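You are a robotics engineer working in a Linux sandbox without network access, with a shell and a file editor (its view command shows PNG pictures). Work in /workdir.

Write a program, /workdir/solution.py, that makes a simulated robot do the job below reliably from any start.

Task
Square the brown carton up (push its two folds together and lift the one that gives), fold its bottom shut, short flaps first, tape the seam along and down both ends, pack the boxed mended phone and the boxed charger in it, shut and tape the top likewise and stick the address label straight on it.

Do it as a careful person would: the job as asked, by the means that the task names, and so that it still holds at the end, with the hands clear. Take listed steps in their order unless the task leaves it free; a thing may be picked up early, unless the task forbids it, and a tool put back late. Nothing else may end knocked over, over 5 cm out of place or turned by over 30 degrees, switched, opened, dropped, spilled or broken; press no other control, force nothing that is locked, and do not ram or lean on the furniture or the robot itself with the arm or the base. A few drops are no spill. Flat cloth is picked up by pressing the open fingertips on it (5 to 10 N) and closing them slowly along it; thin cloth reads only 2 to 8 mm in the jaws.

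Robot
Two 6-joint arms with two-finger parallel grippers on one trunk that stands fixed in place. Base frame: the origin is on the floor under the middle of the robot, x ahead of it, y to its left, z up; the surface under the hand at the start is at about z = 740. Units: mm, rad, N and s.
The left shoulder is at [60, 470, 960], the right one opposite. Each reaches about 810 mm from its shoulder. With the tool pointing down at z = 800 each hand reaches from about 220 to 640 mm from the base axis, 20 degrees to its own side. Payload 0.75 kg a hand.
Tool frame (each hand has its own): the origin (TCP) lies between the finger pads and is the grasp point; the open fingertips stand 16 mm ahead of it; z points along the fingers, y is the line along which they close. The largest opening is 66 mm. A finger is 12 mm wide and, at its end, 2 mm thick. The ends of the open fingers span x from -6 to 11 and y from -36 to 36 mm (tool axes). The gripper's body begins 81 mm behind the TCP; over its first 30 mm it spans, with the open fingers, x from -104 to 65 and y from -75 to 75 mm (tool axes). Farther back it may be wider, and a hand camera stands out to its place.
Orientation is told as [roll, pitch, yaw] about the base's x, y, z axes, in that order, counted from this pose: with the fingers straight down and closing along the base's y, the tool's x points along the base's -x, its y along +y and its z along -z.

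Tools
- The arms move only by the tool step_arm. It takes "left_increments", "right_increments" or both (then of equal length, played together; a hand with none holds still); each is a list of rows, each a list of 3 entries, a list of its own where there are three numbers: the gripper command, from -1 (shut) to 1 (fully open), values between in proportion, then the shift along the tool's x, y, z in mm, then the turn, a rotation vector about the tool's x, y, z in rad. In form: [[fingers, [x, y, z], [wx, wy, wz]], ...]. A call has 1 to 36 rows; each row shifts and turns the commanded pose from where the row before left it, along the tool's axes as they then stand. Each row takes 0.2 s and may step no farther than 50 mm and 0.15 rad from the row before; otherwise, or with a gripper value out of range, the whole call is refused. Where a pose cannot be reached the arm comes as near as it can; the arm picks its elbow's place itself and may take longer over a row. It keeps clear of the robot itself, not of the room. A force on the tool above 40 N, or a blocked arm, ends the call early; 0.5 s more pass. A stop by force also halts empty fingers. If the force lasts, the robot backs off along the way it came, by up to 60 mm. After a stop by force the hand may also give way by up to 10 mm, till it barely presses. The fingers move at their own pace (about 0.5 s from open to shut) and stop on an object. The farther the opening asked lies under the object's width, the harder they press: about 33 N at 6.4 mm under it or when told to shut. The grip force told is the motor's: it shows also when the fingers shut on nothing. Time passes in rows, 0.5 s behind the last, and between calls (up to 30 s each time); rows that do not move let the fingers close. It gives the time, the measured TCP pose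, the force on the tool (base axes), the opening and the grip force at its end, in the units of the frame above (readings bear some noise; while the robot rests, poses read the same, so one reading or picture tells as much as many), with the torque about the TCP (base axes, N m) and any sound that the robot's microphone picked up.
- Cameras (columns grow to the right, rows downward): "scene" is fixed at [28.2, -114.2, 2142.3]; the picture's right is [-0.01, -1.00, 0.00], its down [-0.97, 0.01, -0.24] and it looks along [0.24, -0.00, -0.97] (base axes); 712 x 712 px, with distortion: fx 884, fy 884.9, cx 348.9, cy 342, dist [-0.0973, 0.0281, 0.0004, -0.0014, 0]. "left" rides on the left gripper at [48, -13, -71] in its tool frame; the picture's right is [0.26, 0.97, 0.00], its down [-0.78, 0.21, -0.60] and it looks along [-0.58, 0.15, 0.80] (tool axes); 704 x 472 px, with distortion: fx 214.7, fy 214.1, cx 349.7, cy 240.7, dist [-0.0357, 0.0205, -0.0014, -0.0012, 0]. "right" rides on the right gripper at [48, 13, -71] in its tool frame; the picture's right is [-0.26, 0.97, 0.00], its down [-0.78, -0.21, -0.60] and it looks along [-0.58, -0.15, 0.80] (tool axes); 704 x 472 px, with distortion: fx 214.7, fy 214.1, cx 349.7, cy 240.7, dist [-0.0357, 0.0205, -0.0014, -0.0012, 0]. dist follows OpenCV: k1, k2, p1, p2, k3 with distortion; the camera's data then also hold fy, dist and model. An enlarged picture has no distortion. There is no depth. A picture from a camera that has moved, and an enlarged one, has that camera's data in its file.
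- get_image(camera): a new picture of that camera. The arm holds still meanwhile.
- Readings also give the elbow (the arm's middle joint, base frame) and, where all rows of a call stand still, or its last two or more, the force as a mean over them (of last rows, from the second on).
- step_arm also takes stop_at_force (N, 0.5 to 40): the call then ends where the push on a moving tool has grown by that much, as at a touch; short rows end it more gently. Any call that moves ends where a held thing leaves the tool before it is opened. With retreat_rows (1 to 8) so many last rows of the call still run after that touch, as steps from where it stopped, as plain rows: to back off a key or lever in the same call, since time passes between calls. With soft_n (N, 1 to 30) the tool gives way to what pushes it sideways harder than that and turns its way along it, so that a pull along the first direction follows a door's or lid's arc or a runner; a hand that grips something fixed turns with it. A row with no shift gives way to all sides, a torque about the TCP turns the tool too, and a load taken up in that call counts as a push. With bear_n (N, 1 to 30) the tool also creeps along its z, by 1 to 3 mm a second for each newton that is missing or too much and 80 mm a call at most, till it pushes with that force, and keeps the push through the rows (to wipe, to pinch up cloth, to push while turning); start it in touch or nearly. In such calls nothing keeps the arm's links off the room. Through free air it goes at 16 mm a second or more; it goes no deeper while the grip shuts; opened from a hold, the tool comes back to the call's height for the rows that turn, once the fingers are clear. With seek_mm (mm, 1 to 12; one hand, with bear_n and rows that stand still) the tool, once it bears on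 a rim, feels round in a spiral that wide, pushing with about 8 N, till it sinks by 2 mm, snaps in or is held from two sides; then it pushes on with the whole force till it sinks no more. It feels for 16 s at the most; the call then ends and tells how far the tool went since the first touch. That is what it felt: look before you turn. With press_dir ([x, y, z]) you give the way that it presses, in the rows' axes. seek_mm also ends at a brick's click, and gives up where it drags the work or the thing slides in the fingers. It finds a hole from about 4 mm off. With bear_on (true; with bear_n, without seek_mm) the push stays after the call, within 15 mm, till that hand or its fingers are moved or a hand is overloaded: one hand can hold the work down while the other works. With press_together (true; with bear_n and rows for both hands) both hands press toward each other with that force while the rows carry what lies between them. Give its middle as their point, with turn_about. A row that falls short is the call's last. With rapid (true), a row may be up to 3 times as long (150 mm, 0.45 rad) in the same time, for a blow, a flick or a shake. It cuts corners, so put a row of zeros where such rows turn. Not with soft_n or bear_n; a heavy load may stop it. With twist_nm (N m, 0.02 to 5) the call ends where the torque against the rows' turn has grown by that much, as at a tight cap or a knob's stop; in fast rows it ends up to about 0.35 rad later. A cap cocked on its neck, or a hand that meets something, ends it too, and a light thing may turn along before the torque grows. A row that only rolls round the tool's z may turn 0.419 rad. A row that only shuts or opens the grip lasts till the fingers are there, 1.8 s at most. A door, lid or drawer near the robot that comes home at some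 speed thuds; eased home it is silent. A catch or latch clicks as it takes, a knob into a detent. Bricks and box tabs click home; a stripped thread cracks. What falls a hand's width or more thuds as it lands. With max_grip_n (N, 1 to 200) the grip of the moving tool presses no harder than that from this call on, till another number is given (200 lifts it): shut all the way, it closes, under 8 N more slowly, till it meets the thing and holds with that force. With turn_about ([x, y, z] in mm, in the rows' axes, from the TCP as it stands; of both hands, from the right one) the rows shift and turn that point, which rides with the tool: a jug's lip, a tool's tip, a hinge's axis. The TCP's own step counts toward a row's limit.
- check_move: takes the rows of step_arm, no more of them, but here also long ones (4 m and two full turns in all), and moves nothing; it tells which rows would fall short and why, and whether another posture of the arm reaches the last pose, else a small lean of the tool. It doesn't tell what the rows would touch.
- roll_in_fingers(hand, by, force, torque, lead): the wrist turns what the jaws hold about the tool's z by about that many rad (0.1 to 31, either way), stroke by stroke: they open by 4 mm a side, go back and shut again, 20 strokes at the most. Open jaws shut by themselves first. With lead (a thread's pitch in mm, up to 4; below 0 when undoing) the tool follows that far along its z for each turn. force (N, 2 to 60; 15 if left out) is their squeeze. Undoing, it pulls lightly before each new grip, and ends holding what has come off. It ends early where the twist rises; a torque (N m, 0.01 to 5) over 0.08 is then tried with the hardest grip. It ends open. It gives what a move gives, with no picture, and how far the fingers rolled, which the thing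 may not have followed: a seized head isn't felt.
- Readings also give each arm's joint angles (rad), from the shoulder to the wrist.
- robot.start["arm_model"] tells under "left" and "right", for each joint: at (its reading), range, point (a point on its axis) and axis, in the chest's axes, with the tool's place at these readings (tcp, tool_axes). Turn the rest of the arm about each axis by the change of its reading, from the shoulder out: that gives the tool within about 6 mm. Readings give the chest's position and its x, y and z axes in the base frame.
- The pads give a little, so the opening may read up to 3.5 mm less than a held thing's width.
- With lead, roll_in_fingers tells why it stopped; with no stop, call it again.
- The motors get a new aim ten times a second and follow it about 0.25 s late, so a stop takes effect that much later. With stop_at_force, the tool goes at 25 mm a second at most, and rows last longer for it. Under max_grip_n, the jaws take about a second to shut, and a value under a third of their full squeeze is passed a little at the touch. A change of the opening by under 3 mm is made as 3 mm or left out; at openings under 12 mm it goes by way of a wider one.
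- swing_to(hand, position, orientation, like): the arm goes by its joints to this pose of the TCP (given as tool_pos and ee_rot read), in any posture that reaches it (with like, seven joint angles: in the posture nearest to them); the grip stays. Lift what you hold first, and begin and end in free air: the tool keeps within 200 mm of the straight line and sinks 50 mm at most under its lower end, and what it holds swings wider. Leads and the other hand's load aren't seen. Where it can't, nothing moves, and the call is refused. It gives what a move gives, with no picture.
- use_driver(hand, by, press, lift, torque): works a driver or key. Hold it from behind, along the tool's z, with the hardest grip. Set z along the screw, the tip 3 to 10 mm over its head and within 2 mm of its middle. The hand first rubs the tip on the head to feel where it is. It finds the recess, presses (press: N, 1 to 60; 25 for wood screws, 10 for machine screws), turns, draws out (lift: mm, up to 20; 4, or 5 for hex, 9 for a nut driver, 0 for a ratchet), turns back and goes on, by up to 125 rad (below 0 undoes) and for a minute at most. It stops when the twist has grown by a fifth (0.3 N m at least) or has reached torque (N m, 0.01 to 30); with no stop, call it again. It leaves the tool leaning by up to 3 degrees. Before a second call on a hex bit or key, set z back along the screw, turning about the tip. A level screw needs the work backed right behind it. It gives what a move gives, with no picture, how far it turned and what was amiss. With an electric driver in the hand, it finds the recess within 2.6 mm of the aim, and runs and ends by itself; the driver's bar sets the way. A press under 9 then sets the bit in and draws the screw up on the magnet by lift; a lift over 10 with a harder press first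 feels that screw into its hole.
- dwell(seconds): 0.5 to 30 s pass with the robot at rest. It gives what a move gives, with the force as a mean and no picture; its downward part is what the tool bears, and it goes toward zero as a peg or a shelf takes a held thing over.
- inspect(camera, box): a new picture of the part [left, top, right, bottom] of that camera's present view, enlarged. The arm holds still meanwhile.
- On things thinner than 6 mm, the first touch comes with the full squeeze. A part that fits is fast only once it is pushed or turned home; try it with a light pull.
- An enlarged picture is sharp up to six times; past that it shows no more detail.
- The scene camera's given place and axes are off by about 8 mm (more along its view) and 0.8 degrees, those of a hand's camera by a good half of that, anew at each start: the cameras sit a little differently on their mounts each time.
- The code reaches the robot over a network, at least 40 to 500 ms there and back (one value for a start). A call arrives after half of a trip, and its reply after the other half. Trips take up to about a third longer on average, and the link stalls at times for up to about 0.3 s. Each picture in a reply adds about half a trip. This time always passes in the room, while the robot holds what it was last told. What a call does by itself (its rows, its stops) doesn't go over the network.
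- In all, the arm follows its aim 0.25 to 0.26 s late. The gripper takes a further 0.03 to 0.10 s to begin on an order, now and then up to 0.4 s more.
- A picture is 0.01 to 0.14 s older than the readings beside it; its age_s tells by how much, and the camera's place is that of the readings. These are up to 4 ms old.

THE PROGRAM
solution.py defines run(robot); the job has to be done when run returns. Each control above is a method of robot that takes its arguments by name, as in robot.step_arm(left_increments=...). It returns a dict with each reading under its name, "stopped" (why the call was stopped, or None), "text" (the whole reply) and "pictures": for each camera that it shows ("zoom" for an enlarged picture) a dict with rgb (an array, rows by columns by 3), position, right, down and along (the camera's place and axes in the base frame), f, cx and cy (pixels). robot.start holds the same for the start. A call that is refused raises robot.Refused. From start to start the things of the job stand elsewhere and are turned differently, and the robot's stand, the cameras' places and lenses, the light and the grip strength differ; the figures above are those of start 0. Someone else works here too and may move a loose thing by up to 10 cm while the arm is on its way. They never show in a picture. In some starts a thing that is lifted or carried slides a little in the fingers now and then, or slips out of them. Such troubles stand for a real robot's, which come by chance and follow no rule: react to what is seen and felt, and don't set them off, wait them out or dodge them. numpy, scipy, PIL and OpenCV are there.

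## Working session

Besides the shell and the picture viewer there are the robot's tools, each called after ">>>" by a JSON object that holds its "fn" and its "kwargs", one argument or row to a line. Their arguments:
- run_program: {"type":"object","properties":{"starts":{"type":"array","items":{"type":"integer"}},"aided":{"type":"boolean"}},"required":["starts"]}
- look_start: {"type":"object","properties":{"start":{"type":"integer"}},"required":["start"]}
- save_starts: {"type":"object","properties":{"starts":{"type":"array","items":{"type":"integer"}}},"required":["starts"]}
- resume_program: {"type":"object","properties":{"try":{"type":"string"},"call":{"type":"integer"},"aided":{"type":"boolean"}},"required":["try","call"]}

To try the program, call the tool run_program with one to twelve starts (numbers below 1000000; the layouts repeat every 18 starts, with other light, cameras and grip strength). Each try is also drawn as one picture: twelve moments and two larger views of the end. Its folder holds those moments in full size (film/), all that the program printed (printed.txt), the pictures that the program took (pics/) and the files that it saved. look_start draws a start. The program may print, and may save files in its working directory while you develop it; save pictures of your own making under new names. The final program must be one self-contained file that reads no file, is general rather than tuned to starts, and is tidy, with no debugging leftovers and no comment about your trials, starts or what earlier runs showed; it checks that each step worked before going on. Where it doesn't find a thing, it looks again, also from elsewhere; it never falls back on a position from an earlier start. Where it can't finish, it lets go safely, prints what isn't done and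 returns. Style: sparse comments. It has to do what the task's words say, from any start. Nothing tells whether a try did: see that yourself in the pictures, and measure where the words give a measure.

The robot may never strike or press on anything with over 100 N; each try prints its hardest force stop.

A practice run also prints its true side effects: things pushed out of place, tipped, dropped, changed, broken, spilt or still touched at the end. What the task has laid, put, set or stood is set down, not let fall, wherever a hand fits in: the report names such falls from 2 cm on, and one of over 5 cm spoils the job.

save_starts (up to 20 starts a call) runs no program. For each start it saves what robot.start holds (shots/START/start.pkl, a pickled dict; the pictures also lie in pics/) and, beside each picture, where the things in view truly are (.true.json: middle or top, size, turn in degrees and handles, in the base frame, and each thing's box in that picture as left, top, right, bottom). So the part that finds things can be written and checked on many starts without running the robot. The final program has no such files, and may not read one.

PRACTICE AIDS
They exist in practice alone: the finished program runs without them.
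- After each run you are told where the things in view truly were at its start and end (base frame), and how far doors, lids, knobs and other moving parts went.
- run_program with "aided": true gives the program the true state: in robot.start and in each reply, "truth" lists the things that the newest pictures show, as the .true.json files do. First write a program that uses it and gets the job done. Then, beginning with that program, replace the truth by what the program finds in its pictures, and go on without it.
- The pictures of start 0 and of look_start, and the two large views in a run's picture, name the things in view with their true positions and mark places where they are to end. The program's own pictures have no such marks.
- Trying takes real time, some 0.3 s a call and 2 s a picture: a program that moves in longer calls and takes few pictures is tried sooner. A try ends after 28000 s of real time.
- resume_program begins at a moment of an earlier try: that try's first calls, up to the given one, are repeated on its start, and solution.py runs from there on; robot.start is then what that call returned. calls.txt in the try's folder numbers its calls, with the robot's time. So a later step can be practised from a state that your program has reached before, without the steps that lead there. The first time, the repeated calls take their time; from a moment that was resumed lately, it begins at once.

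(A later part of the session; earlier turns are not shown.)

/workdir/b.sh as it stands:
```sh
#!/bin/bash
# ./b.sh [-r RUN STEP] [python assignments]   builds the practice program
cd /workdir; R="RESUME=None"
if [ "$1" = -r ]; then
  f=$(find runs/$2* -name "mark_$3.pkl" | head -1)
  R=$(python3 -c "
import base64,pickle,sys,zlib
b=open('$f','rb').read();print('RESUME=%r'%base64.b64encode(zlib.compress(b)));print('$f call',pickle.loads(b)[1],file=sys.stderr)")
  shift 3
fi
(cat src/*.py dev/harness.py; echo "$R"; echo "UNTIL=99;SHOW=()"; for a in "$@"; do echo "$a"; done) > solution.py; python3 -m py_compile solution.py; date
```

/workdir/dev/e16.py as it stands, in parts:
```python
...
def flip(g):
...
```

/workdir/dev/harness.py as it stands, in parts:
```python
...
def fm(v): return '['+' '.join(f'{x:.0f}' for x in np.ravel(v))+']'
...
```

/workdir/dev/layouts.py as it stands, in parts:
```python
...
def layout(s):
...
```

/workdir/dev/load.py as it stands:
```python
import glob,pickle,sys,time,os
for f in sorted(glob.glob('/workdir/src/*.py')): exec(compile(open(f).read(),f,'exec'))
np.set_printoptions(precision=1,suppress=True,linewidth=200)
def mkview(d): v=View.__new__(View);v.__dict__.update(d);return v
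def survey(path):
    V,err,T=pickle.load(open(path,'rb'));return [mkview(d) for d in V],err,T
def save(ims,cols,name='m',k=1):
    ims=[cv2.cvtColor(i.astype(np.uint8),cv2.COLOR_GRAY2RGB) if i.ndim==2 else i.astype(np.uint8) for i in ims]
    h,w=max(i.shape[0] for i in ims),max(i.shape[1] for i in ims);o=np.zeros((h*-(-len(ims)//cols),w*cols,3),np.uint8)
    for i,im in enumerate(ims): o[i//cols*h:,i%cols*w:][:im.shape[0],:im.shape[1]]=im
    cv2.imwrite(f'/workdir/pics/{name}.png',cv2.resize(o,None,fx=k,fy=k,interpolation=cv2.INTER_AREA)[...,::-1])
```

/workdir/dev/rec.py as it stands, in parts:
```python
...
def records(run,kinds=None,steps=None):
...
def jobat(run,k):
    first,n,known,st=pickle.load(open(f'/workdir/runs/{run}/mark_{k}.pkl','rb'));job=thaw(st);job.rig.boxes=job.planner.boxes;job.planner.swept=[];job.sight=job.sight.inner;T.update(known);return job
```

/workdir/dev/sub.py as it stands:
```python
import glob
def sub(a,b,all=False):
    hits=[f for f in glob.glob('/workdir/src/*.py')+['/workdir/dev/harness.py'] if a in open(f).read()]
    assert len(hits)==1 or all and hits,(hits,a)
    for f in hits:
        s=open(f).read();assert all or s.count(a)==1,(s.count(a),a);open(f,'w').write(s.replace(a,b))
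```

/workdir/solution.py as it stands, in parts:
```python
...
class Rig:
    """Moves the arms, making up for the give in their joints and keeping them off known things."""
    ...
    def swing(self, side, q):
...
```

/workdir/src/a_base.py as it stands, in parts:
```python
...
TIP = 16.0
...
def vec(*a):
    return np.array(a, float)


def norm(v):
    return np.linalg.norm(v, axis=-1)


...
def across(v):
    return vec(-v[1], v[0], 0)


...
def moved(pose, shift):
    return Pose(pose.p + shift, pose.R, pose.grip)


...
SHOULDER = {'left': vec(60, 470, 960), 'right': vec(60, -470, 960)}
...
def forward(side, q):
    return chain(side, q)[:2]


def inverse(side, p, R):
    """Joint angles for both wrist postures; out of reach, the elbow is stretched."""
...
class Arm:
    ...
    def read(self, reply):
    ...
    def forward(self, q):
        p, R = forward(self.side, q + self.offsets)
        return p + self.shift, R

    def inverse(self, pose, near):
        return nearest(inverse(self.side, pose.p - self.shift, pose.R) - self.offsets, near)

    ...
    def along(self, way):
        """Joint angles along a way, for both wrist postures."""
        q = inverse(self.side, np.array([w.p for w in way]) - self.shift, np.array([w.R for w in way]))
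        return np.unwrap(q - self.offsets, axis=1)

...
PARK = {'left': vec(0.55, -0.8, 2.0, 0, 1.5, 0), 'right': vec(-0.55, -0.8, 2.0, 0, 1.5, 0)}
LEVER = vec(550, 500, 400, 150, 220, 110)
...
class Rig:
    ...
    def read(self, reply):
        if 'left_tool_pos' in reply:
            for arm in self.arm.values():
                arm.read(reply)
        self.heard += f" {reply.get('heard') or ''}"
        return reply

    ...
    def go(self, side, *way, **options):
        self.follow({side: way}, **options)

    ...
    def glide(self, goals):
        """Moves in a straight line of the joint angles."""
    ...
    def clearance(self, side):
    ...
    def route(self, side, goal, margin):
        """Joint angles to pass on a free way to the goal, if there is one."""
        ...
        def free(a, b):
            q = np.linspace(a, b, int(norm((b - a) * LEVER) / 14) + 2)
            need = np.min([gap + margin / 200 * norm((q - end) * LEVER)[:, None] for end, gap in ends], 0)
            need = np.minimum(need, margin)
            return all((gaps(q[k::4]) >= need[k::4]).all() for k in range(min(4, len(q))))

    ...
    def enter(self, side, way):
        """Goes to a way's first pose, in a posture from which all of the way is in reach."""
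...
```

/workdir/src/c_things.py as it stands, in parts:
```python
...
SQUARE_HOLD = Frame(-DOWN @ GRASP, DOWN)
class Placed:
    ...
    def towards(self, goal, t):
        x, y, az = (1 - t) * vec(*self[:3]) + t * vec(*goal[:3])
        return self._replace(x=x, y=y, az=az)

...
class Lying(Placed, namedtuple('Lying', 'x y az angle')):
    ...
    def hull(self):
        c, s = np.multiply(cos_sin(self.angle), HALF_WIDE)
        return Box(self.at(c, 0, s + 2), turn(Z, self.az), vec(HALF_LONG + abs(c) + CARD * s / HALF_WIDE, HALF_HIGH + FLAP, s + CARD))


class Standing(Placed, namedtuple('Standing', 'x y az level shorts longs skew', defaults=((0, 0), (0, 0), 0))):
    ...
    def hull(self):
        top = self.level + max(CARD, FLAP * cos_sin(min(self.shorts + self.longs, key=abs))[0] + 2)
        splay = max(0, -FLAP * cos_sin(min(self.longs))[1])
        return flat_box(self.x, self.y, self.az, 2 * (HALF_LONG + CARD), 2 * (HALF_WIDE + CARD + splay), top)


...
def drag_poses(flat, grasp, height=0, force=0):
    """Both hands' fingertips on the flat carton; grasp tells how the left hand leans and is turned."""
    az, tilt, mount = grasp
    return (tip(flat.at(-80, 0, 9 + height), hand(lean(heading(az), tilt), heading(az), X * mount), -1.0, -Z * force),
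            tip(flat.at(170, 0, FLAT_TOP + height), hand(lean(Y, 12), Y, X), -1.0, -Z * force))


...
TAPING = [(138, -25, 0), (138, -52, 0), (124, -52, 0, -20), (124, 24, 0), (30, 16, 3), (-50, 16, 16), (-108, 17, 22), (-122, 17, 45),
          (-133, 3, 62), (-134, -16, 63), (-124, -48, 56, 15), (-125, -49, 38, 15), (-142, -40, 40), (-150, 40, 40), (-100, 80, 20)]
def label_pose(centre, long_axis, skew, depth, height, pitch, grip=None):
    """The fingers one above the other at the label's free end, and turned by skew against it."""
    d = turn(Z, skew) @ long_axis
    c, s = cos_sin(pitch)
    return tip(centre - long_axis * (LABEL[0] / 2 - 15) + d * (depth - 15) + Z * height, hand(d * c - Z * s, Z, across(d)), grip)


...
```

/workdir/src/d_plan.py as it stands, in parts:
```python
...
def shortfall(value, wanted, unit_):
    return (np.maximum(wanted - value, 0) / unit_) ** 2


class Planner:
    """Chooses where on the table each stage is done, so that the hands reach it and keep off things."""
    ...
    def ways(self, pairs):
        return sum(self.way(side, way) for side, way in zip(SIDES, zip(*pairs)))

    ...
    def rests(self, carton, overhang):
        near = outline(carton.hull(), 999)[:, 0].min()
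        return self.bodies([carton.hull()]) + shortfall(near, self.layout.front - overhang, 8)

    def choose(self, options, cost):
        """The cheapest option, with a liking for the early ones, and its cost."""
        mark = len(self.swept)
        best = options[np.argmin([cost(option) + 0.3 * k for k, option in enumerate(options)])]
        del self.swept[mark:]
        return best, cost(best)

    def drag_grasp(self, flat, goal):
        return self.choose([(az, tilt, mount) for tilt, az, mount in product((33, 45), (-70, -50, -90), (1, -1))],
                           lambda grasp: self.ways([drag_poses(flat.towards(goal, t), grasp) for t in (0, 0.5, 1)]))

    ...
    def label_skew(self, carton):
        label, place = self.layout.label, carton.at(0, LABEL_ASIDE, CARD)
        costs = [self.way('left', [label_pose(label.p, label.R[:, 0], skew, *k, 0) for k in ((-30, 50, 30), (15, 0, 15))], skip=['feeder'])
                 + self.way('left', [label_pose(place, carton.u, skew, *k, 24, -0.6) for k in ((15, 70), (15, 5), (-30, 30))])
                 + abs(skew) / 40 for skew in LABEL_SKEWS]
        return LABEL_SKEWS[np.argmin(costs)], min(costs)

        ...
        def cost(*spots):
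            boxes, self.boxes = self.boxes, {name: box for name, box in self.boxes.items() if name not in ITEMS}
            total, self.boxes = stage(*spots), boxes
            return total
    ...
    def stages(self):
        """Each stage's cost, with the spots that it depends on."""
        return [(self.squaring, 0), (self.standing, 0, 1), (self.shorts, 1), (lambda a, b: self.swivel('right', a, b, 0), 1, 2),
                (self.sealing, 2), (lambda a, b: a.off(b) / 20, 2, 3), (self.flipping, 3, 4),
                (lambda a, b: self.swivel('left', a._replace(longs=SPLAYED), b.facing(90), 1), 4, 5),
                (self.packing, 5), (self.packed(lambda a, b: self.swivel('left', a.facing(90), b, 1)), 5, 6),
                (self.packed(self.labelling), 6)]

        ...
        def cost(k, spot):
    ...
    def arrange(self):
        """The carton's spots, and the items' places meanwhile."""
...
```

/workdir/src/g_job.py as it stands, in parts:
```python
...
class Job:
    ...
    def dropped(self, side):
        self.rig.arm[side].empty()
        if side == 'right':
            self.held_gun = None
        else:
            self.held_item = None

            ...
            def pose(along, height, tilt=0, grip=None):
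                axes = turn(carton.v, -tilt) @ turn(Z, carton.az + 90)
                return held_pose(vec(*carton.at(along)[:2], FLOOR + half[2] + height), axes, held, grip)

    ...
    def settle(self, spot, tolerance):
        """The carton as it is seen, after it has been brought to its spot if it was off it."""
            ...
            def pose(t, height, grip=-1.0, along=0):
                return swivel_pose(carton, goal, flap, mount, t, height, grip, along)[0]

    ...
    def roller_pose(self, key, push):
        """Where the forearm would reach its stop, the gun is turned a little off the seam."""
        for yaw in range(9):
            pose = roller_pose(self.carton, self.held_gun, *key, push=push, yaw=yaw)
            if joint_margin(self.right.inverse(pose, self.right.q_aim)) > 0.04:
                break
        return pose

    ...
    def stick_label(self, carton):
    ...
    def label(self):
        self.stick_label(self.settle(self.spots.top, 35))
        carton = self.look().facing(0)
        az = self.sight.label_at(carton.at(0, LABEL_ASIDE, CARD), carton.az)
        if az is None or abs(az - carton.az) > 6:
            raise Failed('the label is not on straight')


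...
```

```bash
cd /workdir && awk '/STEP 16/{f=1} f' runs/081_start15/log.txt | cut -c1-160 | sed -n '1,5p;12,75p'
```

```text
487 ==== STEP 16 tape the top
488 SEE carton S(418,-157,3) z842 s[96 94] l[53 53] k-2.1 sc0.67 err[-1 -3 0] true k-2.1 0.8s
489 SEE gun [339 -563 769] 10 sc0.60 err[-5 2 0 -1] 0.1s
490 step 1 t1092 l[224 571 1140] e[-1 -1 -2] F[-2 0 -2] Ty-0.13 g65.7  
491 step 36 t1100 l[390 -133 935] e[-1 -3 1] F[-4 10 0] Ty0.05 g65.7  
500 step 6 t1113 r[447 -543 768] e[-2 0 -1] F[1 0 2] Ty0.12 g65.9  
501 step 1 t1114 r[446 -543 767] e[-3 -0 -2] F[2 -0 6] Ty0.14 g21.8  
502 step 15 t1118 r[489 -513 871] e[-1 -0 -4] F[1 -1 -0] Ty0.05 g21.6  
503 step 20 t1123 r[512 -410 1101] e[1 -0 -6] F[1 -0 -8] Ty0.13 g21.6  
504 SEE held_gun [-1 0 2 0 -1 0] sc0.62 true[-1 3 2 -0 1 -0] roller err[-7 -3 -1] 0.4s
505 step 4 t1125 r[625 -413 1180] e[-3 1 0] F[-7 1 -5] Ty0.19 g21.6  
506 step 3 t1126 r[686 -417 1255] e[1 3 -0] F[-7 1 -6] Ty0.20 g21.6  
507 step 4 t1128 r[684 -310 1159] e[-0 2 -4] F[-8 0 -7] Ty0.18 g21.6  
508 step 4 t1130 r[649 -212 1067] e[1 1 -3] F[-11 -0 -4] Ty0.13 g21.6  
509 step 3 t1131 r[599 -149 1000] e[-2 0 -1] F[-10 -2 -3] Ty0.06 g21.6  
511 SEE held_gun [-3 -0 2 -0 -2 0] sc0.59 true[-1 1 3 -0 0 -0] roller err[-3 -7 -2] 0.3s
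512 step 3 t1134 r[585 -149 963] e[-6 -0 -14] F[15 4 -9] Ty0.13 g21.6  
513 SEE held_gun [-3 -0 2 -0 -1 0] sc0.57 true[-1 1 2 0 -0 -0] roller err[-2 -4 -1] 0.4s
514 step 3 t1136 r[579 -151 945] e[-4 -2 -31] F[22 6 -14] Ty-0.36 g21.8  
515 step 2 t1138 r[576 -152 941] e[-7 -2 -35] F[23 5 -14] Ty-0.57 g21.8  
516 step 1 t1138 r[575 -151 940] e[-7 -2 -36] F[23 6 -15] Ty-0.71 g22.7 rip 
517 step 1 t1139 r[575 -151 940] e[-6 -2 -35] F[20 5 -14] Ty-0.70 g23.3  
518 step 1 t1140 r[575 -151 940] e[-5 -2 -35] F[19 3 -14] Ty-0.80 g24.1  
519 step 1 t1141 r[575 -152 938] e[-4 -2 -37] F[23 4 -16] Ty-0.88 g25.0  
520 step 1 t1142 r[575 -152 939] e[-3 -2 -36] F[19 3 -15] Ty-0.96 g25.8  
521 step 4 t1144 r[576 -151 940] e[-2 -3 -36] F[5 1 -4] Ty-0.24 g25.8  stopped in row 4 (right hand): the arm was blocked; the commanded pose is now the measure
521 FAILED stopped in row 4 (right hand): the arm was blocked; the commanded pose is now the measured one check:332<play:360<play:2209<follow:386<go:389<roll:20
522 step 10 t1146 l[363 -155 982] e[-1 -4 42] F[-4 12 -2] Ty-0.01 g65.7  
524 step 4 t1149 r[576 -151 985] e[2 -0 -1] F[1 0 -8] Ty-0.06 g22.1  
525 step 3 t1150 r[576 -152 1020] e[2 -1 -1] F[1 1 -7] Ty-0.11 g21.8  
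526 step 36 t1158 l[226 582 1132] e[1 8 -10] F[3 2 3] Ty-0.09 g65.7  
528 step 4 t1161 r[571 -283 1064] e[-2 -0 -2] F[8 0 -5] Ty0.09 g21.8 snap 
529 step 4 t1163 r[525 -392 1102] e[-4 -0 -1] F[8 -2 -6] Ty0.14 g21.6  
530 step 1 t1164 r[511 -416 1109] e[-3 -0 -1] F[6 -2 -5] Ty0.17 g21.6  
532 SEE held_gun [-10 0 3 -0 1 -0] sc0.64 true[-10 2 2 -0 2 -1] roller err[-4 -3 -1] 0.4s
533 step 4 t1167 r[496 -430 1079] e[-4 2 -4] F[0 1 -2] Ty0.21 g21.6  
534 step 4 t1169 r[477 -454 1033] e[-6 -0 -5] F[-1 0 -3] Ty0.30 g21.6  
535 step 4 t1170 r[472 -475 986] e[-4 -1 -3] F[-5 3 -3] Ty0.26 g21.6  
536 step 4 t1172 r[470 -495 933] e[-3 -3 -3] F[-5 3 -4] Ty0.33 g21.6  
537 step 4 t1173 r[479 -511 890] e[-4 -0 -3] F[-6 2 -2] Ty0.29 g21.6  
538 step 1 t1174 r[483 -516 880] e[-4 -1 -4] F[-5 3 -3] Ty0.30 g21.6  
539 step 16 t1178 r[442 -547 772] e[1 -1 1] F[1 -0 1] Ty-0.20 g21.8  
540 SEE held_gun [-11 -0 3 -0 2 0] sc0.69 true[-14 3 -1 -0 3 -1] roller err[-2 -6 -1] 0.4s
541 step 1 t1180 r[440 -547 770] e[-0 -2 -2] F[6 -1 -7] Ty0.34 g21.6  
542 step 1 t1181 r[442 -548 774] e[1 -2 5] F[5 -2 -4] Ty-0.05 g65.9  
543 step 3 t1182 r[441 -548 860] e[1 -2 -2] F[-0 0 -3] Ty-0.11 g65.9  
544 step 11 t1186 r[223 -563 1136] e[-1 2 -1] F[3 -0 2] Ty-0.09 g65.9  
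548 SEE carton S(376,-160,1) z842 s[83 89] l[54 53] k-2.1 sc0.73 err[-1 -2 -0] true k-2.1 5.2s
549 step 1 t1194 l[226 572 1139] e[-0 0 -3] F[0 1 1] Ty-0.02 g42.8  
550 step 24 t1200 l[377 -38 867] e[2 1 -2] F[-4 4 2] Ty0.00 g42.8  
552 step 1 t1202 r[222 -565 1136] e[-2 0 -1] F[-2 0 -1] Ty0.01 g43.0  
553 step 18 t1206 r[376 -280 869] e[-2 1 0] F[1 -0 2] Ty0.07 g43.0  
555 SEE confirm carton[74] 0.1s
556 step 3 t1209 l[374 -53 827] e[-1 1 -2] F[-4 5 2] Ty0.03 g42.8 r[378 -266 827] e[1 -0 -2] F[-3 -1 3] Ty0.01 g43.0  
557 step 4 t1210 l[380 -63 822] e[5 7 -7] F[-5 17 2] Ty0.04 g42.8 r[380 -256 825] e[3 -7 -3] F[-2 -11 3] Ty0.01 g43.0  
558 step 4 t1212 l[421 -63 836] e[7 8 -5] F[-6 13 2] Ty-0.05 g42.8 r[419 -255 842] e[2 -5 2] F[-4 -6 5] Ty0.00 g43.0  
559 step 7 t1214 l[413 -55 829] e[0 -1 0] F[5 -5 -3] Ty-0.07 g42.8 r[414 -266 829] e[-2 -0 1] F[4 1 -2] Ty-0.01 g43.0  
560 step 4 t1216 l[412 -39 868] e[-1 0 -1] F[5 -4 -4] Ty-0.02 g42.8 r[415 -281 868] e[-2 -0 -1] F[3 0 -3] Ty-0.03 g43.0  
561 step 24 t1221 l[223 573 1142] e[-3 1 -0] F[2 1 2] Ty-0.13 g42.8  
563 step 18 t1227 r[225 -565 1138] e[1 1 1] F[0 -1 -2] Ty-0.17 g43.0  
567 SEE carton S(377,-160,1) z842 s[81 94] l[53 54] k-2.0 sc0.72 err[-1 -2 -0] true k-2.1 5.1s
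568 step 24 t1239 l[375 -38 870] e[-0 2 2] F[-4 6 1] Ty0.00 g42.8  
570 step 18 t1245 r[376 -281 867] e[-2 -0 -2] F[1 -1 2] Ty0.04 g43.0  
572 SEE confirm carton[72] 0.1s
573 step 4 t1248 l[374 -54 827] e[-1 1 -1] F[-4 6 2] Ty0.04 g42.8 r[378 -267 829] e[-0 -0 0] F[-3 -1 3] Ty0.03 g43.0  
574 step 4 t1249 l[380 -64 821] e[5 7 -8] F[-6 18 3] Ty0.02 g42.8 r[382 -257 827] e[4 -7 -2] F[-2 -13 2] Ty0.04 g43.0  
575 step 4 t1251 l[419 -63 836] e[6 7 -5] F[-5 12 2] Ty-0.03 g42.8 r[419 -256 841] e[3 -6 1] F[-4 -7 5] Ty0.00 g43.0  
576 step 7 t1253 l[413 -56 829] e[-1 -1 0] F[6 -5 -4] Ty-0.06 g42.8 r[414 -266 827] e[-3 -0 -1] F[2 0 -4] Ty-0.07 g43.0  
577 step 4 t1254 l[413 -40 868] e[-0 -0 -1] F[5 -5 -3] Ty-0.03 g42.8 r[415 -280 868] e[-2 0 -1] F[4 1 -4] Ty-0.07 g43.0  
```

```bash
cd /workdir && awk '/STEP 17/{f=1} f' runs/081_start14/log.txt | cut -c1-150 | head -44; awk '/STEP 17/{f=1} f' runs/081_start13/log.txt | cut -c1-150 | grep SEE; ls runs/081_start14/pics | tail -16 | grep png | tr '\n' ' '
```

```text
607 ==== STEP 17 stick the label on
608 SEE carton S(381,-154,3) z842 s[90 90] l[90 90] k-2.7 sc0.61 err[2 -1 -1] true k-2.6 0.2s
609 SEE label [488 167 815] -32 sc0.79 err[2 -0 0 0] 0.0s
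610 SEE label_at -31.7 0.2s
611 step 1 t1414 l[219 574 1139] e[-1 -0 -1] F[-1 -1 -1] Ty-0.06 g32.7  
612 step 28 t1420 l[414 235 871] e[-1 -0 -2] F[1 1 2] Ty-0.08 g32.7  
614 SEE confirm label[80] 0.0s
615 step 4 t1424 l[422 226 819] e[-2 1 -0] F[-1 1 4] Ty0.13 g32.7  
616 step 4 t1426 l[441 202 818] e[-1 1 -1] F[-4 3 2] Ty-0.12 g32.7  
617 step 1 t1429 l[442 201 820] e[-0 -0 1] F[-10 8 7] Ty-0.09 g1.5  
618 step 9 t1432 l[432 214 848] e[-1 1 -2] F[3 -2 -6] Ty-0.09 g0.0  
619 step 6 t1434 l[420 229 889] e[-1 0 -1] F[4 -2 -5] Ty-0.08 g0.0  
620 step 2 t1435 l[423 229 938] e[2 0 -1] F[-1 0 -4] Ty-0.11 g0.0  
621 step 5 t1437 l[451 104 886] e[-2 1 -1] F[-3 4 2] Ty-0.01 g0.0  
623 step 7 t1441 l[322 -129 933] e[-1 -0 0] F[-2 9 1] Ty0.04 g0.0  
625 SEE confirm carton[18] 0.1s
625 FAILED the carton may have been moved confirm:1565<g:2294<stick_label:2133<label:2155<step:2317
626 step 9 t1446 l[324 -128 1012] e[1 1 -0] F[-2 11 -1] Ty-0.02 g0.0  
627 step 15 t1450 l[557 86 1291] e[0 0 -0] F[5 -5 -0] Ty0.01 g0.0  
628 swing_to REFUSED swing_to was refused: it found no way there; nothing moved
629 step 2 t1452 l[557 86 1290] e[-0 0 -1] F[5 -4 1] Ty0.02 g0.0  
630 swing_to REFUSED swing_to was refused: it found no way there; nothing moved
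631 swing_to REFUSED swing_to was refused: it found no way there; nothing moved
631 FAILED swing_to was refused: it found no way there; nothing moved call:300<call:2191<swing:321<travel:474<park:494<look:1700<settle:1818<label:215
632 step 10 t1455 l[558 86 1370] e[1 0 -1] F[-5 6 -4] Ty-0.12 g0.0  
633 step 2 t1457 l[564 123 1397] e[2 0 -0] F[5 -8 4] Ty0.15 g0.0  
634 swing_to REFUSED swing_to was refused: it found no way there; nothing moved
635 swing_to REFUSED swing_to was refused: it found no way there; nothing moved
636 swing_to REFUSED swing_to was refused: it found no way there; nothing moved
636 FAILED swing_to was refused: it found no way there; nothing moved call:300<call:2191<swing:321<travel:474<park:494<look:1700<settle:1818<label:215
637 swing_to REFUSED swing_to was refused: it found no way there; nothing moved
638 swing_to REFUSED swing_to was refused: it found no way there; nothing moved
639 swing_to REFUSED swing_to was refused: it found no way there; nothing moved
639 FAILED swing_to was refused: it found no way there; nothing moved call:300<call:2191<swing:321<travel:474<park:494<look:1700<settle:1818<label:215
640 swing_to REFUSED swing_to was refused: it found no way there; nothing moved
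641 swing_to REFUSED swing_to was refused: it found no way there; nothing moved
596 SEE carton S(400,-153,0) z842 s[90 90] l[90 90] k-2.6 sc0.62 err[-2 3 0] true k-2.6 0.2s
597 SEE label [482 277 815] -22 sc0.86 err[-4 3 0 0] 0.0s
598 SEE label_at -21.7 0.2s
602 SEE confirm label[86] 0.0s
613 SEE confirm carton[62] 0.1s
614 SEE held_label [ 7.2  4.  -0. ] 0.2s
640 SEE carton S(400,-161,-2) z842 s[90 90] l[90 90] k-2.5 sc0.58 err[-1 3 0] true k-2.6 0.2s
641 SEE label_at 2.6 0.2s
647_right.png 655_right.png 664_zoom.png 665_zoom.png 666_zoom.png 667_zoom.png 672_zoom.png 683_zoom.png 
```

```bash
cd /workdir/dev && cat > t1.py <<'E'
exec(open('off2.py').read())
job=jobat('081_start14',17);R=records('081_start14',steps=[17]);r=R[-1];print(r['kind'])
job.rig.arm=r['arm'];a=job.rig.arm['left'];print(np.round(a.q,2).tolist(),job.planner.label_skew(job.carton))
p=moved(a.aim,Z*80);q=a.inverse(p,a.q);a.q_aim=q
for w in job.rig.route('left',PARK['left'],30): print(np.round(w,2).tolist())
save([r['views'][0].rgb],1,k=.8)
E
python3 t1.py
```

```text
confirm
[-1.4, 0.91, 0.95, -1.96, -1.13, -0.09] (-20, np.float64(2.5432536048274432))
[0.55, -0.8, 2.0, 0.0, 1.5, 0.0]
```

View /workdir/pics/m.png

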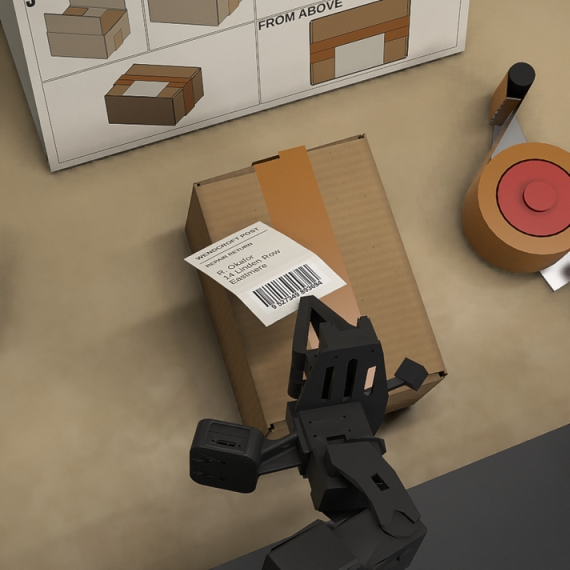

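```bash
cd /workdir/dev && cat > t1.py <<'E'
exec(open('off2.py').read())
job=jobat('081_start14',17);R=records('081_start14',steps=[17]);r=R[-1];rig=job.rig
for x in R: print(x['kind'],x['truth'].get('brown carton',{}).get('centre'),x['truth'].get('brown carton',{}).get('yaw'),x['truth'].get('address label'))
rig.arm=r['arm'];a=rig.arm['left'];goal=a.q_aim;label=job.feeder
q0=a.along([label_pose(label.p,label.R[:,0],-20,-20,120,15)])[:,0];print(np.round(q0,2).tolist())
a.q_aim=q0[0]
for m in (30,15,4):
  way=rig.route('left',goal,m)
  if way:
    print(m,[np.round(w,2).tolist() for w in way]);Q=np.vstack([np.linspace(u,v,12) for u,v in zip([a.q_aim]+way,way)])
    for q in Q: print(fm(a.forward(q)[0]),round(q[4],2),fm(rig.clearance('left')(q)),end='; ')
    break
print(list(rig.boxes))
E
python3 t1.py
```

```text
carton [388.0, -229.0, 792.0] -176.0 {'name': 'address label', 'centre': [486.0, 167.0, 815.0], 'size': [76.0, 114.0, 0.0], 'yaw': -122.0, 'tilt': 0, 'foot_top_z': [814.0, 816.0]}
label [388.0, -229.0, 792.0] -176.0 {'name': 'address label', 'centre': [486.0, 167.0, 815.0], 'size': [76.0, 114.0, 0.0], 'yaw': -122.0, 'tilt': 0, 'foot_top_z': [814.0, 816.0]}
label_at [388.0, -229.0, 792.0] -176.0 {'name': 'address label', 'centre': [486.0, 167.0, 815.0], 'size': [76.0, 114.0, 0.0], 'yaw': -122.0, 'tilt': 0, 'foot_top_z': [814.0, 816.0]}
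confirm [388.0, -229.0, 792.0] -176.0 {'name': 'address label', 'centre': [486.0, 167.0, 815.0], 'size': [76.0, 114.0, 0.0], 'yaw': -122.0, 'tilt': 0, 'foot_top_z': [814.0, 816.0]}
confirm [361.0, -250.0, 792.0] 173.0 {'name': 'address label', 'centre': [375.0, -119.0, 893.0], 'size': [76.0, 114.0, 0.0], 'yaw': -81.0, 'tilt': 38, 'foot_top_z': [856.0, 930.0]}
[[-0.33, 0.13, 2.47, -2.47, 0.86, 1.23], [-0.33, 0.13, 2.47, 0.68, -0.87, -1.92]]
30 [[-1.4, 0.9, 0.95, -1.96, -1.13, -0.09]]
[420 228 939] 0.86 [142 299 158 323 123 630 577 708 716]; [434 191 920] 0.68 [135 257 176 282 95 588 536 684 651]; [443 153 903] 0.5 [130 216 188 244 75 548 497 658 588]; [450 116 890] 0.31 [127 177 191 212 62 509 459 628 528]; [453 80 881] 0.13 [125 140 186 187 59 471 422 596 472]; [453 43 876] -0.05 [122 103 181 171 66 435 386 562 419]; [447 7 876] -0.23 [122 70 175 169 88 401 351 524 370]; [436 -27 881] -0.41 [127 42 161 178 117 370 318 485 326]; [418 -60 890] -0.59 [134 31 140 195 141 345 289 440 288]; [394 -88 902] -0.77 [139 42 116 220 174 325 267 387 254]; [362 -112 917] -0.95 [145 39 90 253 213 308 253 336 227]; [323 -128 933] -1.13 [151 57 70 294 256 300 252 291 205]; ['platform', 'leaflet', 'feeder', 'gun', 'roll']
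```

```bash
cd /workdir && ./b.sh >/dev/null; cat >> solution.py <<'E'

def run(robot):
    rig=Rig(robot);a=rig.arm['left'];q0=a.q.copy();print(np.round(q0,2).tolist())
    P=PARK['left']
    def tr(name,q):
        try: rig.swing('left',q);print(name,'ok',np.round(a.q-q,2).tolist())
        except Failed as e: print(name,'refused');return
        try: rig.swing('left',q0)
        except Failed as e: print(' back refused',np.round(a.q,2).tolist())
    for t in (.29,.2,.4,.6): tr(f't{t}',q0+(P-q0)*t)
    for q4 in (.25,.5,.8): q=q0.copy();q[4]=q4;tr(f'q4 {q4}',q)
    tr('park',P)
E
```

```text
(no output)
```

>>> {"fn": "resume_program", "kwargs": {
  "try": "081_start14",
  "call": 627
}}

```text
start 14: the program ran to its end; ended at 1467 s after 12 calls; force stops 0; side effects: ship label is still touched; picture: runs/082_start14/film.png
truly, at the start (base frame, mm): brown carton middle [313.0, -58.0, 742.0], turned -101.0 degrees; boxed mended phone middle [271.0, 124.0, 765.0], turned 18.0 degrees; brown carton inside top [269.0, -50.0, 818.0], turned -101.0 degrees; boxed charger middle [282.0, 233.0, 755.0], turned -43.0 degrees; address label middle [486.0, 167.0, 815.0], turned -122.0 degrees; brown carton left wall middle [320.0, -24.0, 748.0], turned to 2.0 degrees (shut 90.0, open 0.0); brown carton left top flap middle [403.0, -40.0, 748.0], turned to 0.0 degrees (shut 90.0, open 0.0); brown carton front top flap middle [400.0, -76.0, 742.0], turned to 0.0 degrees (shut 90.0, open 0.0); brown carton left bottom flap middle [236.0, -7.0, 748.0], turned to 0.0 degrees (shut 90.0, open 0.0); brown carton front bottom flap middle [226.0, -41.0, 742.0], turned to 0.0 degrees (shut 90.0, open 0.0); brown carton back wall middle [284.0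, -205.0, 751.0], turned to 178.0 degrees (shut 90.0, open 0.0); brown carton back top flap middle [371.0, -223.0, 751.0], turned to 0.0 degrees (shut 90.0, open 0.0); label feeder middle [508.0, 153.0, 777.0], turned -122.0 degrees; brown carton back bottom flap middle [197.0, -188.0, 751.0], turned to 0.0 degrees (shut 90.0, open 0.0); grey caddy middle [341.0, 490.0, 764.0], turned -90.0 degrees; leaflet middle [662.0, -229.0, 873.0], turned -94.0 degrees
truly, at the end (base frame, mm): brown carton middle [361.0, -250.0, 792.0], turned 173.0 degrees; boxed mended phone middle [384.0, -172.0, 770.0], turned -96.0 degrees; boxed charger middle [328.0, -169.0, 762.0], turned -95.0 degrees; address label middle [623.0, 72.0, 1287.0], turned -93.0 degrees; orange press pad middle [265.0, -604.0, 767.0], turned -90.0 degrees; press pad rest middle [265.0, -604.0, 752.0], turned -90.0 degrees; cracked black glass middle [274.0, -708.0, 768.0], turned -90.0 degrees; bare display middle [258.0, -708.0, 766.0], turned -90.0 degrees; display rest middle [258.0, -754.0, 752.0], turned -90.0 degrees; red tape gun middle [341.0, -419.0, 769.0], turned 10.0 degrees; orange press pad middle [440.0, -604.0, 767.0], turned -90.0 degrees; cracked gold glass middle [274.0, -800.0, 768.0], turned -90.0 degrees; bare display middle [258.0, -800.0, 766.0], turned -90.0 degrees; press pad rest middle [440.0, -604.0, 752.0], turned -90.0 degrees
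truly, parts that move: brown carton left wall turns from 90 (shut) to 0 (open) degrees: 2 at the start, 2 to 135 on the way, 87.4 at the end; brown carton left top flap turns from 90 (shut) to 0 (open) degrees: 0 at the start, 0 to 153.8 on the way, 93.2 at the end; brown carton front top flap turns from 90 (shut) to 0 (open) degrees: 0 at the start, -46.5 to 90.4 on the way, 90.2 at the end; brown carton left bottom flap turns from 90 (shut) to 0 (open) degrees: 0 at the start, 0 to 155.5 on the way, 89.7 at the end; brown carton front bottom flap turns from 90 (shut) to 0 (open) degrees: 0 at the start, -0.2 to 90.4 on the way, 90 at the end; brown carton back wall turns from 90 (shut) to 0 (open) degrees: 178 at the start, 45 to 178 on the way, 92.6 at the end; brown carton back top flap turns from 90 (shut) to 0 (open) degrees: 0 at the start, -39.7 to 90.4 on the way, 90.4 at the end; brown carton back bottom flap turns from 90 (shut) to 0 (open) degrees: 0 at the start, -0.3 to 90.4 on the way, 90 at the end
[-0.71, 0.26, 1.23, -1.33, -0.25, 0.08]
t0.29 refused
t0.2 ok [-0.01, 0.04, -0.0, 0.03, -0.01, -0.04]
t0.4 refused
t0.6 refused
q4 0.25 ok [0.0, 0.01, 0.01, -0.0, -0.01, 0.01]
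q4 0.5 ok [-0.0, 0.01, 0.01, 0.0, -0.0, -0.0]
q4 0.8 ok [-0.0, 0.01, 0.01, 0.0, -0.01, 0.0]
park refused
```

```bash
cd /workdir
cat > /tmp/e.py <<'E'
import sys;sys.path.insert(0,'dev')
from sub import sub
sub('''        def free(a, b):
            q = np.linspace(a, b, int(norm((b - a) * LEVER) / 14) + 2)
''','''        def free(a, b):
            stops = [a] + wrist_flip(a, b) + [b]
            q = np.vstack([np.linspace(i, j, int(norm((j - i) * LEVER) / 14) + 2) for i, j in zip(stops, stops[1:])])
''')
sub('''            a = arm.q_aim
            if a[4] * q[4] < 0:  # rows cannot take the wrist through its stretched pose
                before, after = np.clip(sorted((vec(-0.25, 0.25) - a[4]) / (q[4] - a[4])), 0, 1)
                if before > 0:
                    self.glide({side: a + (q - a) * before})
                self.swing(side, a + (q - a) * after)
''','''            flip = wrist_flip(arm.q_aim, q)
            if flip:
                self.glide({side: flip[0]})
                self.swing(side, flip[1])
''')
sub('''def between(a, b, count):
''','''def wrist_flip(a, b):
    """Rows cannot take the wrist through its stretched pose: the ends of a swing through it, if the way needs one."""
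    if a[4] * b[4] >= 0:
        return []
    q = a + (b - a) * a[4] / (a[4] - b[4])
    return [q + vec(0, 0, 0, 0, 0.25, 0) * np.sign(end[4]) for end in (a, b)]


def between(a, b, count):
''')
sub('''    def choose(self, options, cost):''','''    def choose(self, options, cost, liking=0.3):''')
sub("cost(option) + 0.3 * k for","cost(option) + liking * k for")
sub('''[(az, tilt, mount) for tilt, az, mount in product((33, 45), (-70, -50, -90), (1, -1))],
                           lambda grasp: self.ways([drag_poses(flat.towards(goal, t), grasp) for t in (0, 0.5, 1)]))''',
'''[(az, tilt, mount) for tilt, az, mount in product((33, 20, 45), (-70, -50, -90, -20, 0), (1, -1))],
                           lambda grasp: self.ways([drag_poses(flat.towards(goal, t), grasp) for t in (0, 0.5, 1)]), 0.05)''')
sub("(Z, -Z), across(axis), 22), now.hull()","(Z, Z), across(axis), 12), now.hull()")
sub('''+ self.rests(carton, 0)
''','''+ self.rests(carton, 30)
''')
sub("shortfall(-stretch, -585, 12)","shortfall(-stretch, -585, 7)")
sub("shortfall(near, self.layout.front - 25, 8)","shortfall(near, self.layout.front - 40, 8)")
sub('''                if arm.load is not None and arm.gap < 10:''','''                if arm.load is not None and arm.gap < 10 and not self.held_label:''')
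sub('''        self.held_label = True
''','''        self.held_label, self.left.load = True, vec((0, 0, TIP + 35, 80))
''')
sub('''        else:
            self.held_item = None
''','''        else:
            self.held_item = self.held_label = None
''')
sub('''            self.held_label = False
            raise''','''            self.dropped('left')
            raise''')
sub('''        self.held_label = False
''','''        self.dropped('left')
''')
sub("def dropped(self, side)","def released(self, side)");sub("self.dropped(","self.released(",all=True)
sub('''        rig.enter('left', [pose(15, 80), pose(15, 5)])''','''        rig.enter('left', [pose(15, 115), pose(15, 5)])''')
sub('''        rig.go('left', pose(-20, 120, 15))''','''        rig.go('left', pose(-20, 130, 15))''')
sub("self.stick_label(self.settle(self.spots.top, 35))","self.stick_label(self.settle(self.spots.top, 150 if self.held_label else 35))")
E
python3 /tmp/e.py; cd dev; cat > plans.py <<'E'
exec(open('rec.py').read())
L={}
for f in sorted(glob.glob('/workdir/runs/*/mark_1.pkl')):
    run=f.split('/')[-2]
    if int(run[:3])>=75: L[int(run.split('start')[1])%18]=run
for n in [int(k) for k in sys.argv[1:]] or sorted(L):
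    job=jobat(L[n],1);P=Planner(job.rig,job.planner.layout);spots,places=P.arrange();P.boxes.update(places)
    st=max(norm((roller_pose(s,SQUARE_HOLD,*k).p-SHOULDER['right'])[:2]) for s in (spots.bottom,spots.top) for k in TAPING)
    print(n,f'front {P.layout.front:.0f} st{st:.0f}',' '.join(f'({s.x:.0f},{s.y:.0f},{s.az:.0f})' for s in spots),[round(float(st(*[spots[n] for n in needs]))) for st,*needs in P.stages()],round(float(P.drag_grasp(P.layout.flat,spots.flat)[1])),flush=True)
E
python3 plans.py
```

```text
0 front 210 st587 (335,-100,-90) (380,-110,-90) (365,-140,4) (355,-130,-6) (400,-60,0) (340,0,-90) (375,-150,1) [0, 0, 0, 0, 0, 1, 0, 0, 0, 0, 4] 0
1 front 250 st591 (365,-120,-90) (380,-110,-90) (375,-150,2) (375,-150,2) (380,-110,2) (350,0,-90) (395,-160,-2) [0, 0, 0, 0, 0, 0, 0, 0, 0, 0, 3] 0
3 front 305 st591 (395,-70,-90) (420,-90,-90) (395,-160,-3) (395,-130,2) (410,-70,0) (440,50,-95) (395,-160,-2) [0, 0, 0, 0, 1, 2, 0, 0, 0, 0, 3] 0
7 front 250 st591 (365,-120,-90) (380,-110,-90) (375,-150,2) (375,-150,2) (400,-120,2) (350,0,-92) (395,-160,-2) [0, 0, 0, 0, 0, 0, 0, 0, 0, 0, 3] 0
9 front 250 st587 (365,-100,-90) (380,-110,-90) (365,-150,2) (355,-150,2) (420,-70,-2) (350,0,-90) (385,-160,1) [0, 0, 0, 0, 1, 0, 0, 0, 0, 0, 4] 0
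11 front 205 st587 (365,-120,-92) (380,-110,-90) (375,-150,-0) (375,-150,-0) (390,-100,2) (320,0,-90) (395,-160,-4) [0, 0, 0, 0, 0, 0, 0, 0, 1, 0, 2] 3
12 front 250 st591 (365,-120,-90) (380,-110,-90) (375,-150,2) (375,-150,2) (390,-110,2) (350,0,-92) (395,-160,-2) [0, 0, 0, 0, 0, 0, 0, 0, 0, 0, 3] 7
13 front 205 st591 (345,10,-95) (380,-110,-90) (375,-140,2) (365,-10,-0) (370,-10,0) (340,0,-90) (385,-160,1) [8, 0, 0, 0, 1, 7, 4, 0, 0, 0, 4] 0
14 front 185 st586 (335,-20,-88) (410,-100,-90) (375,-150,2) (375,-70,2) (360,-80,8) (340,-10,-95) (375,-160,1) [3, 1, 0, 0, 0, 4, 11, 0, 0, 0, 6] 0
15 front 300 st591 (395,-120,-90) (420,-90,-90) (385,-160,-0) (385,-160,-0) (420,-120,10) (400,30,-82) (395,-160,-2) [0, 0, 0, 0, 0, 0, 0, 3, 2, 5, 3] 1
16 front 180 st591 (325,-10,-88) (440,-70,-98) (365,-140,2) (345,-70,2) (370,-90,5) (340,0,-90) (395,-160,-2) [3, 1, 0, 0, 0, 4, 13, 0, 0, 0, 12] 0
```

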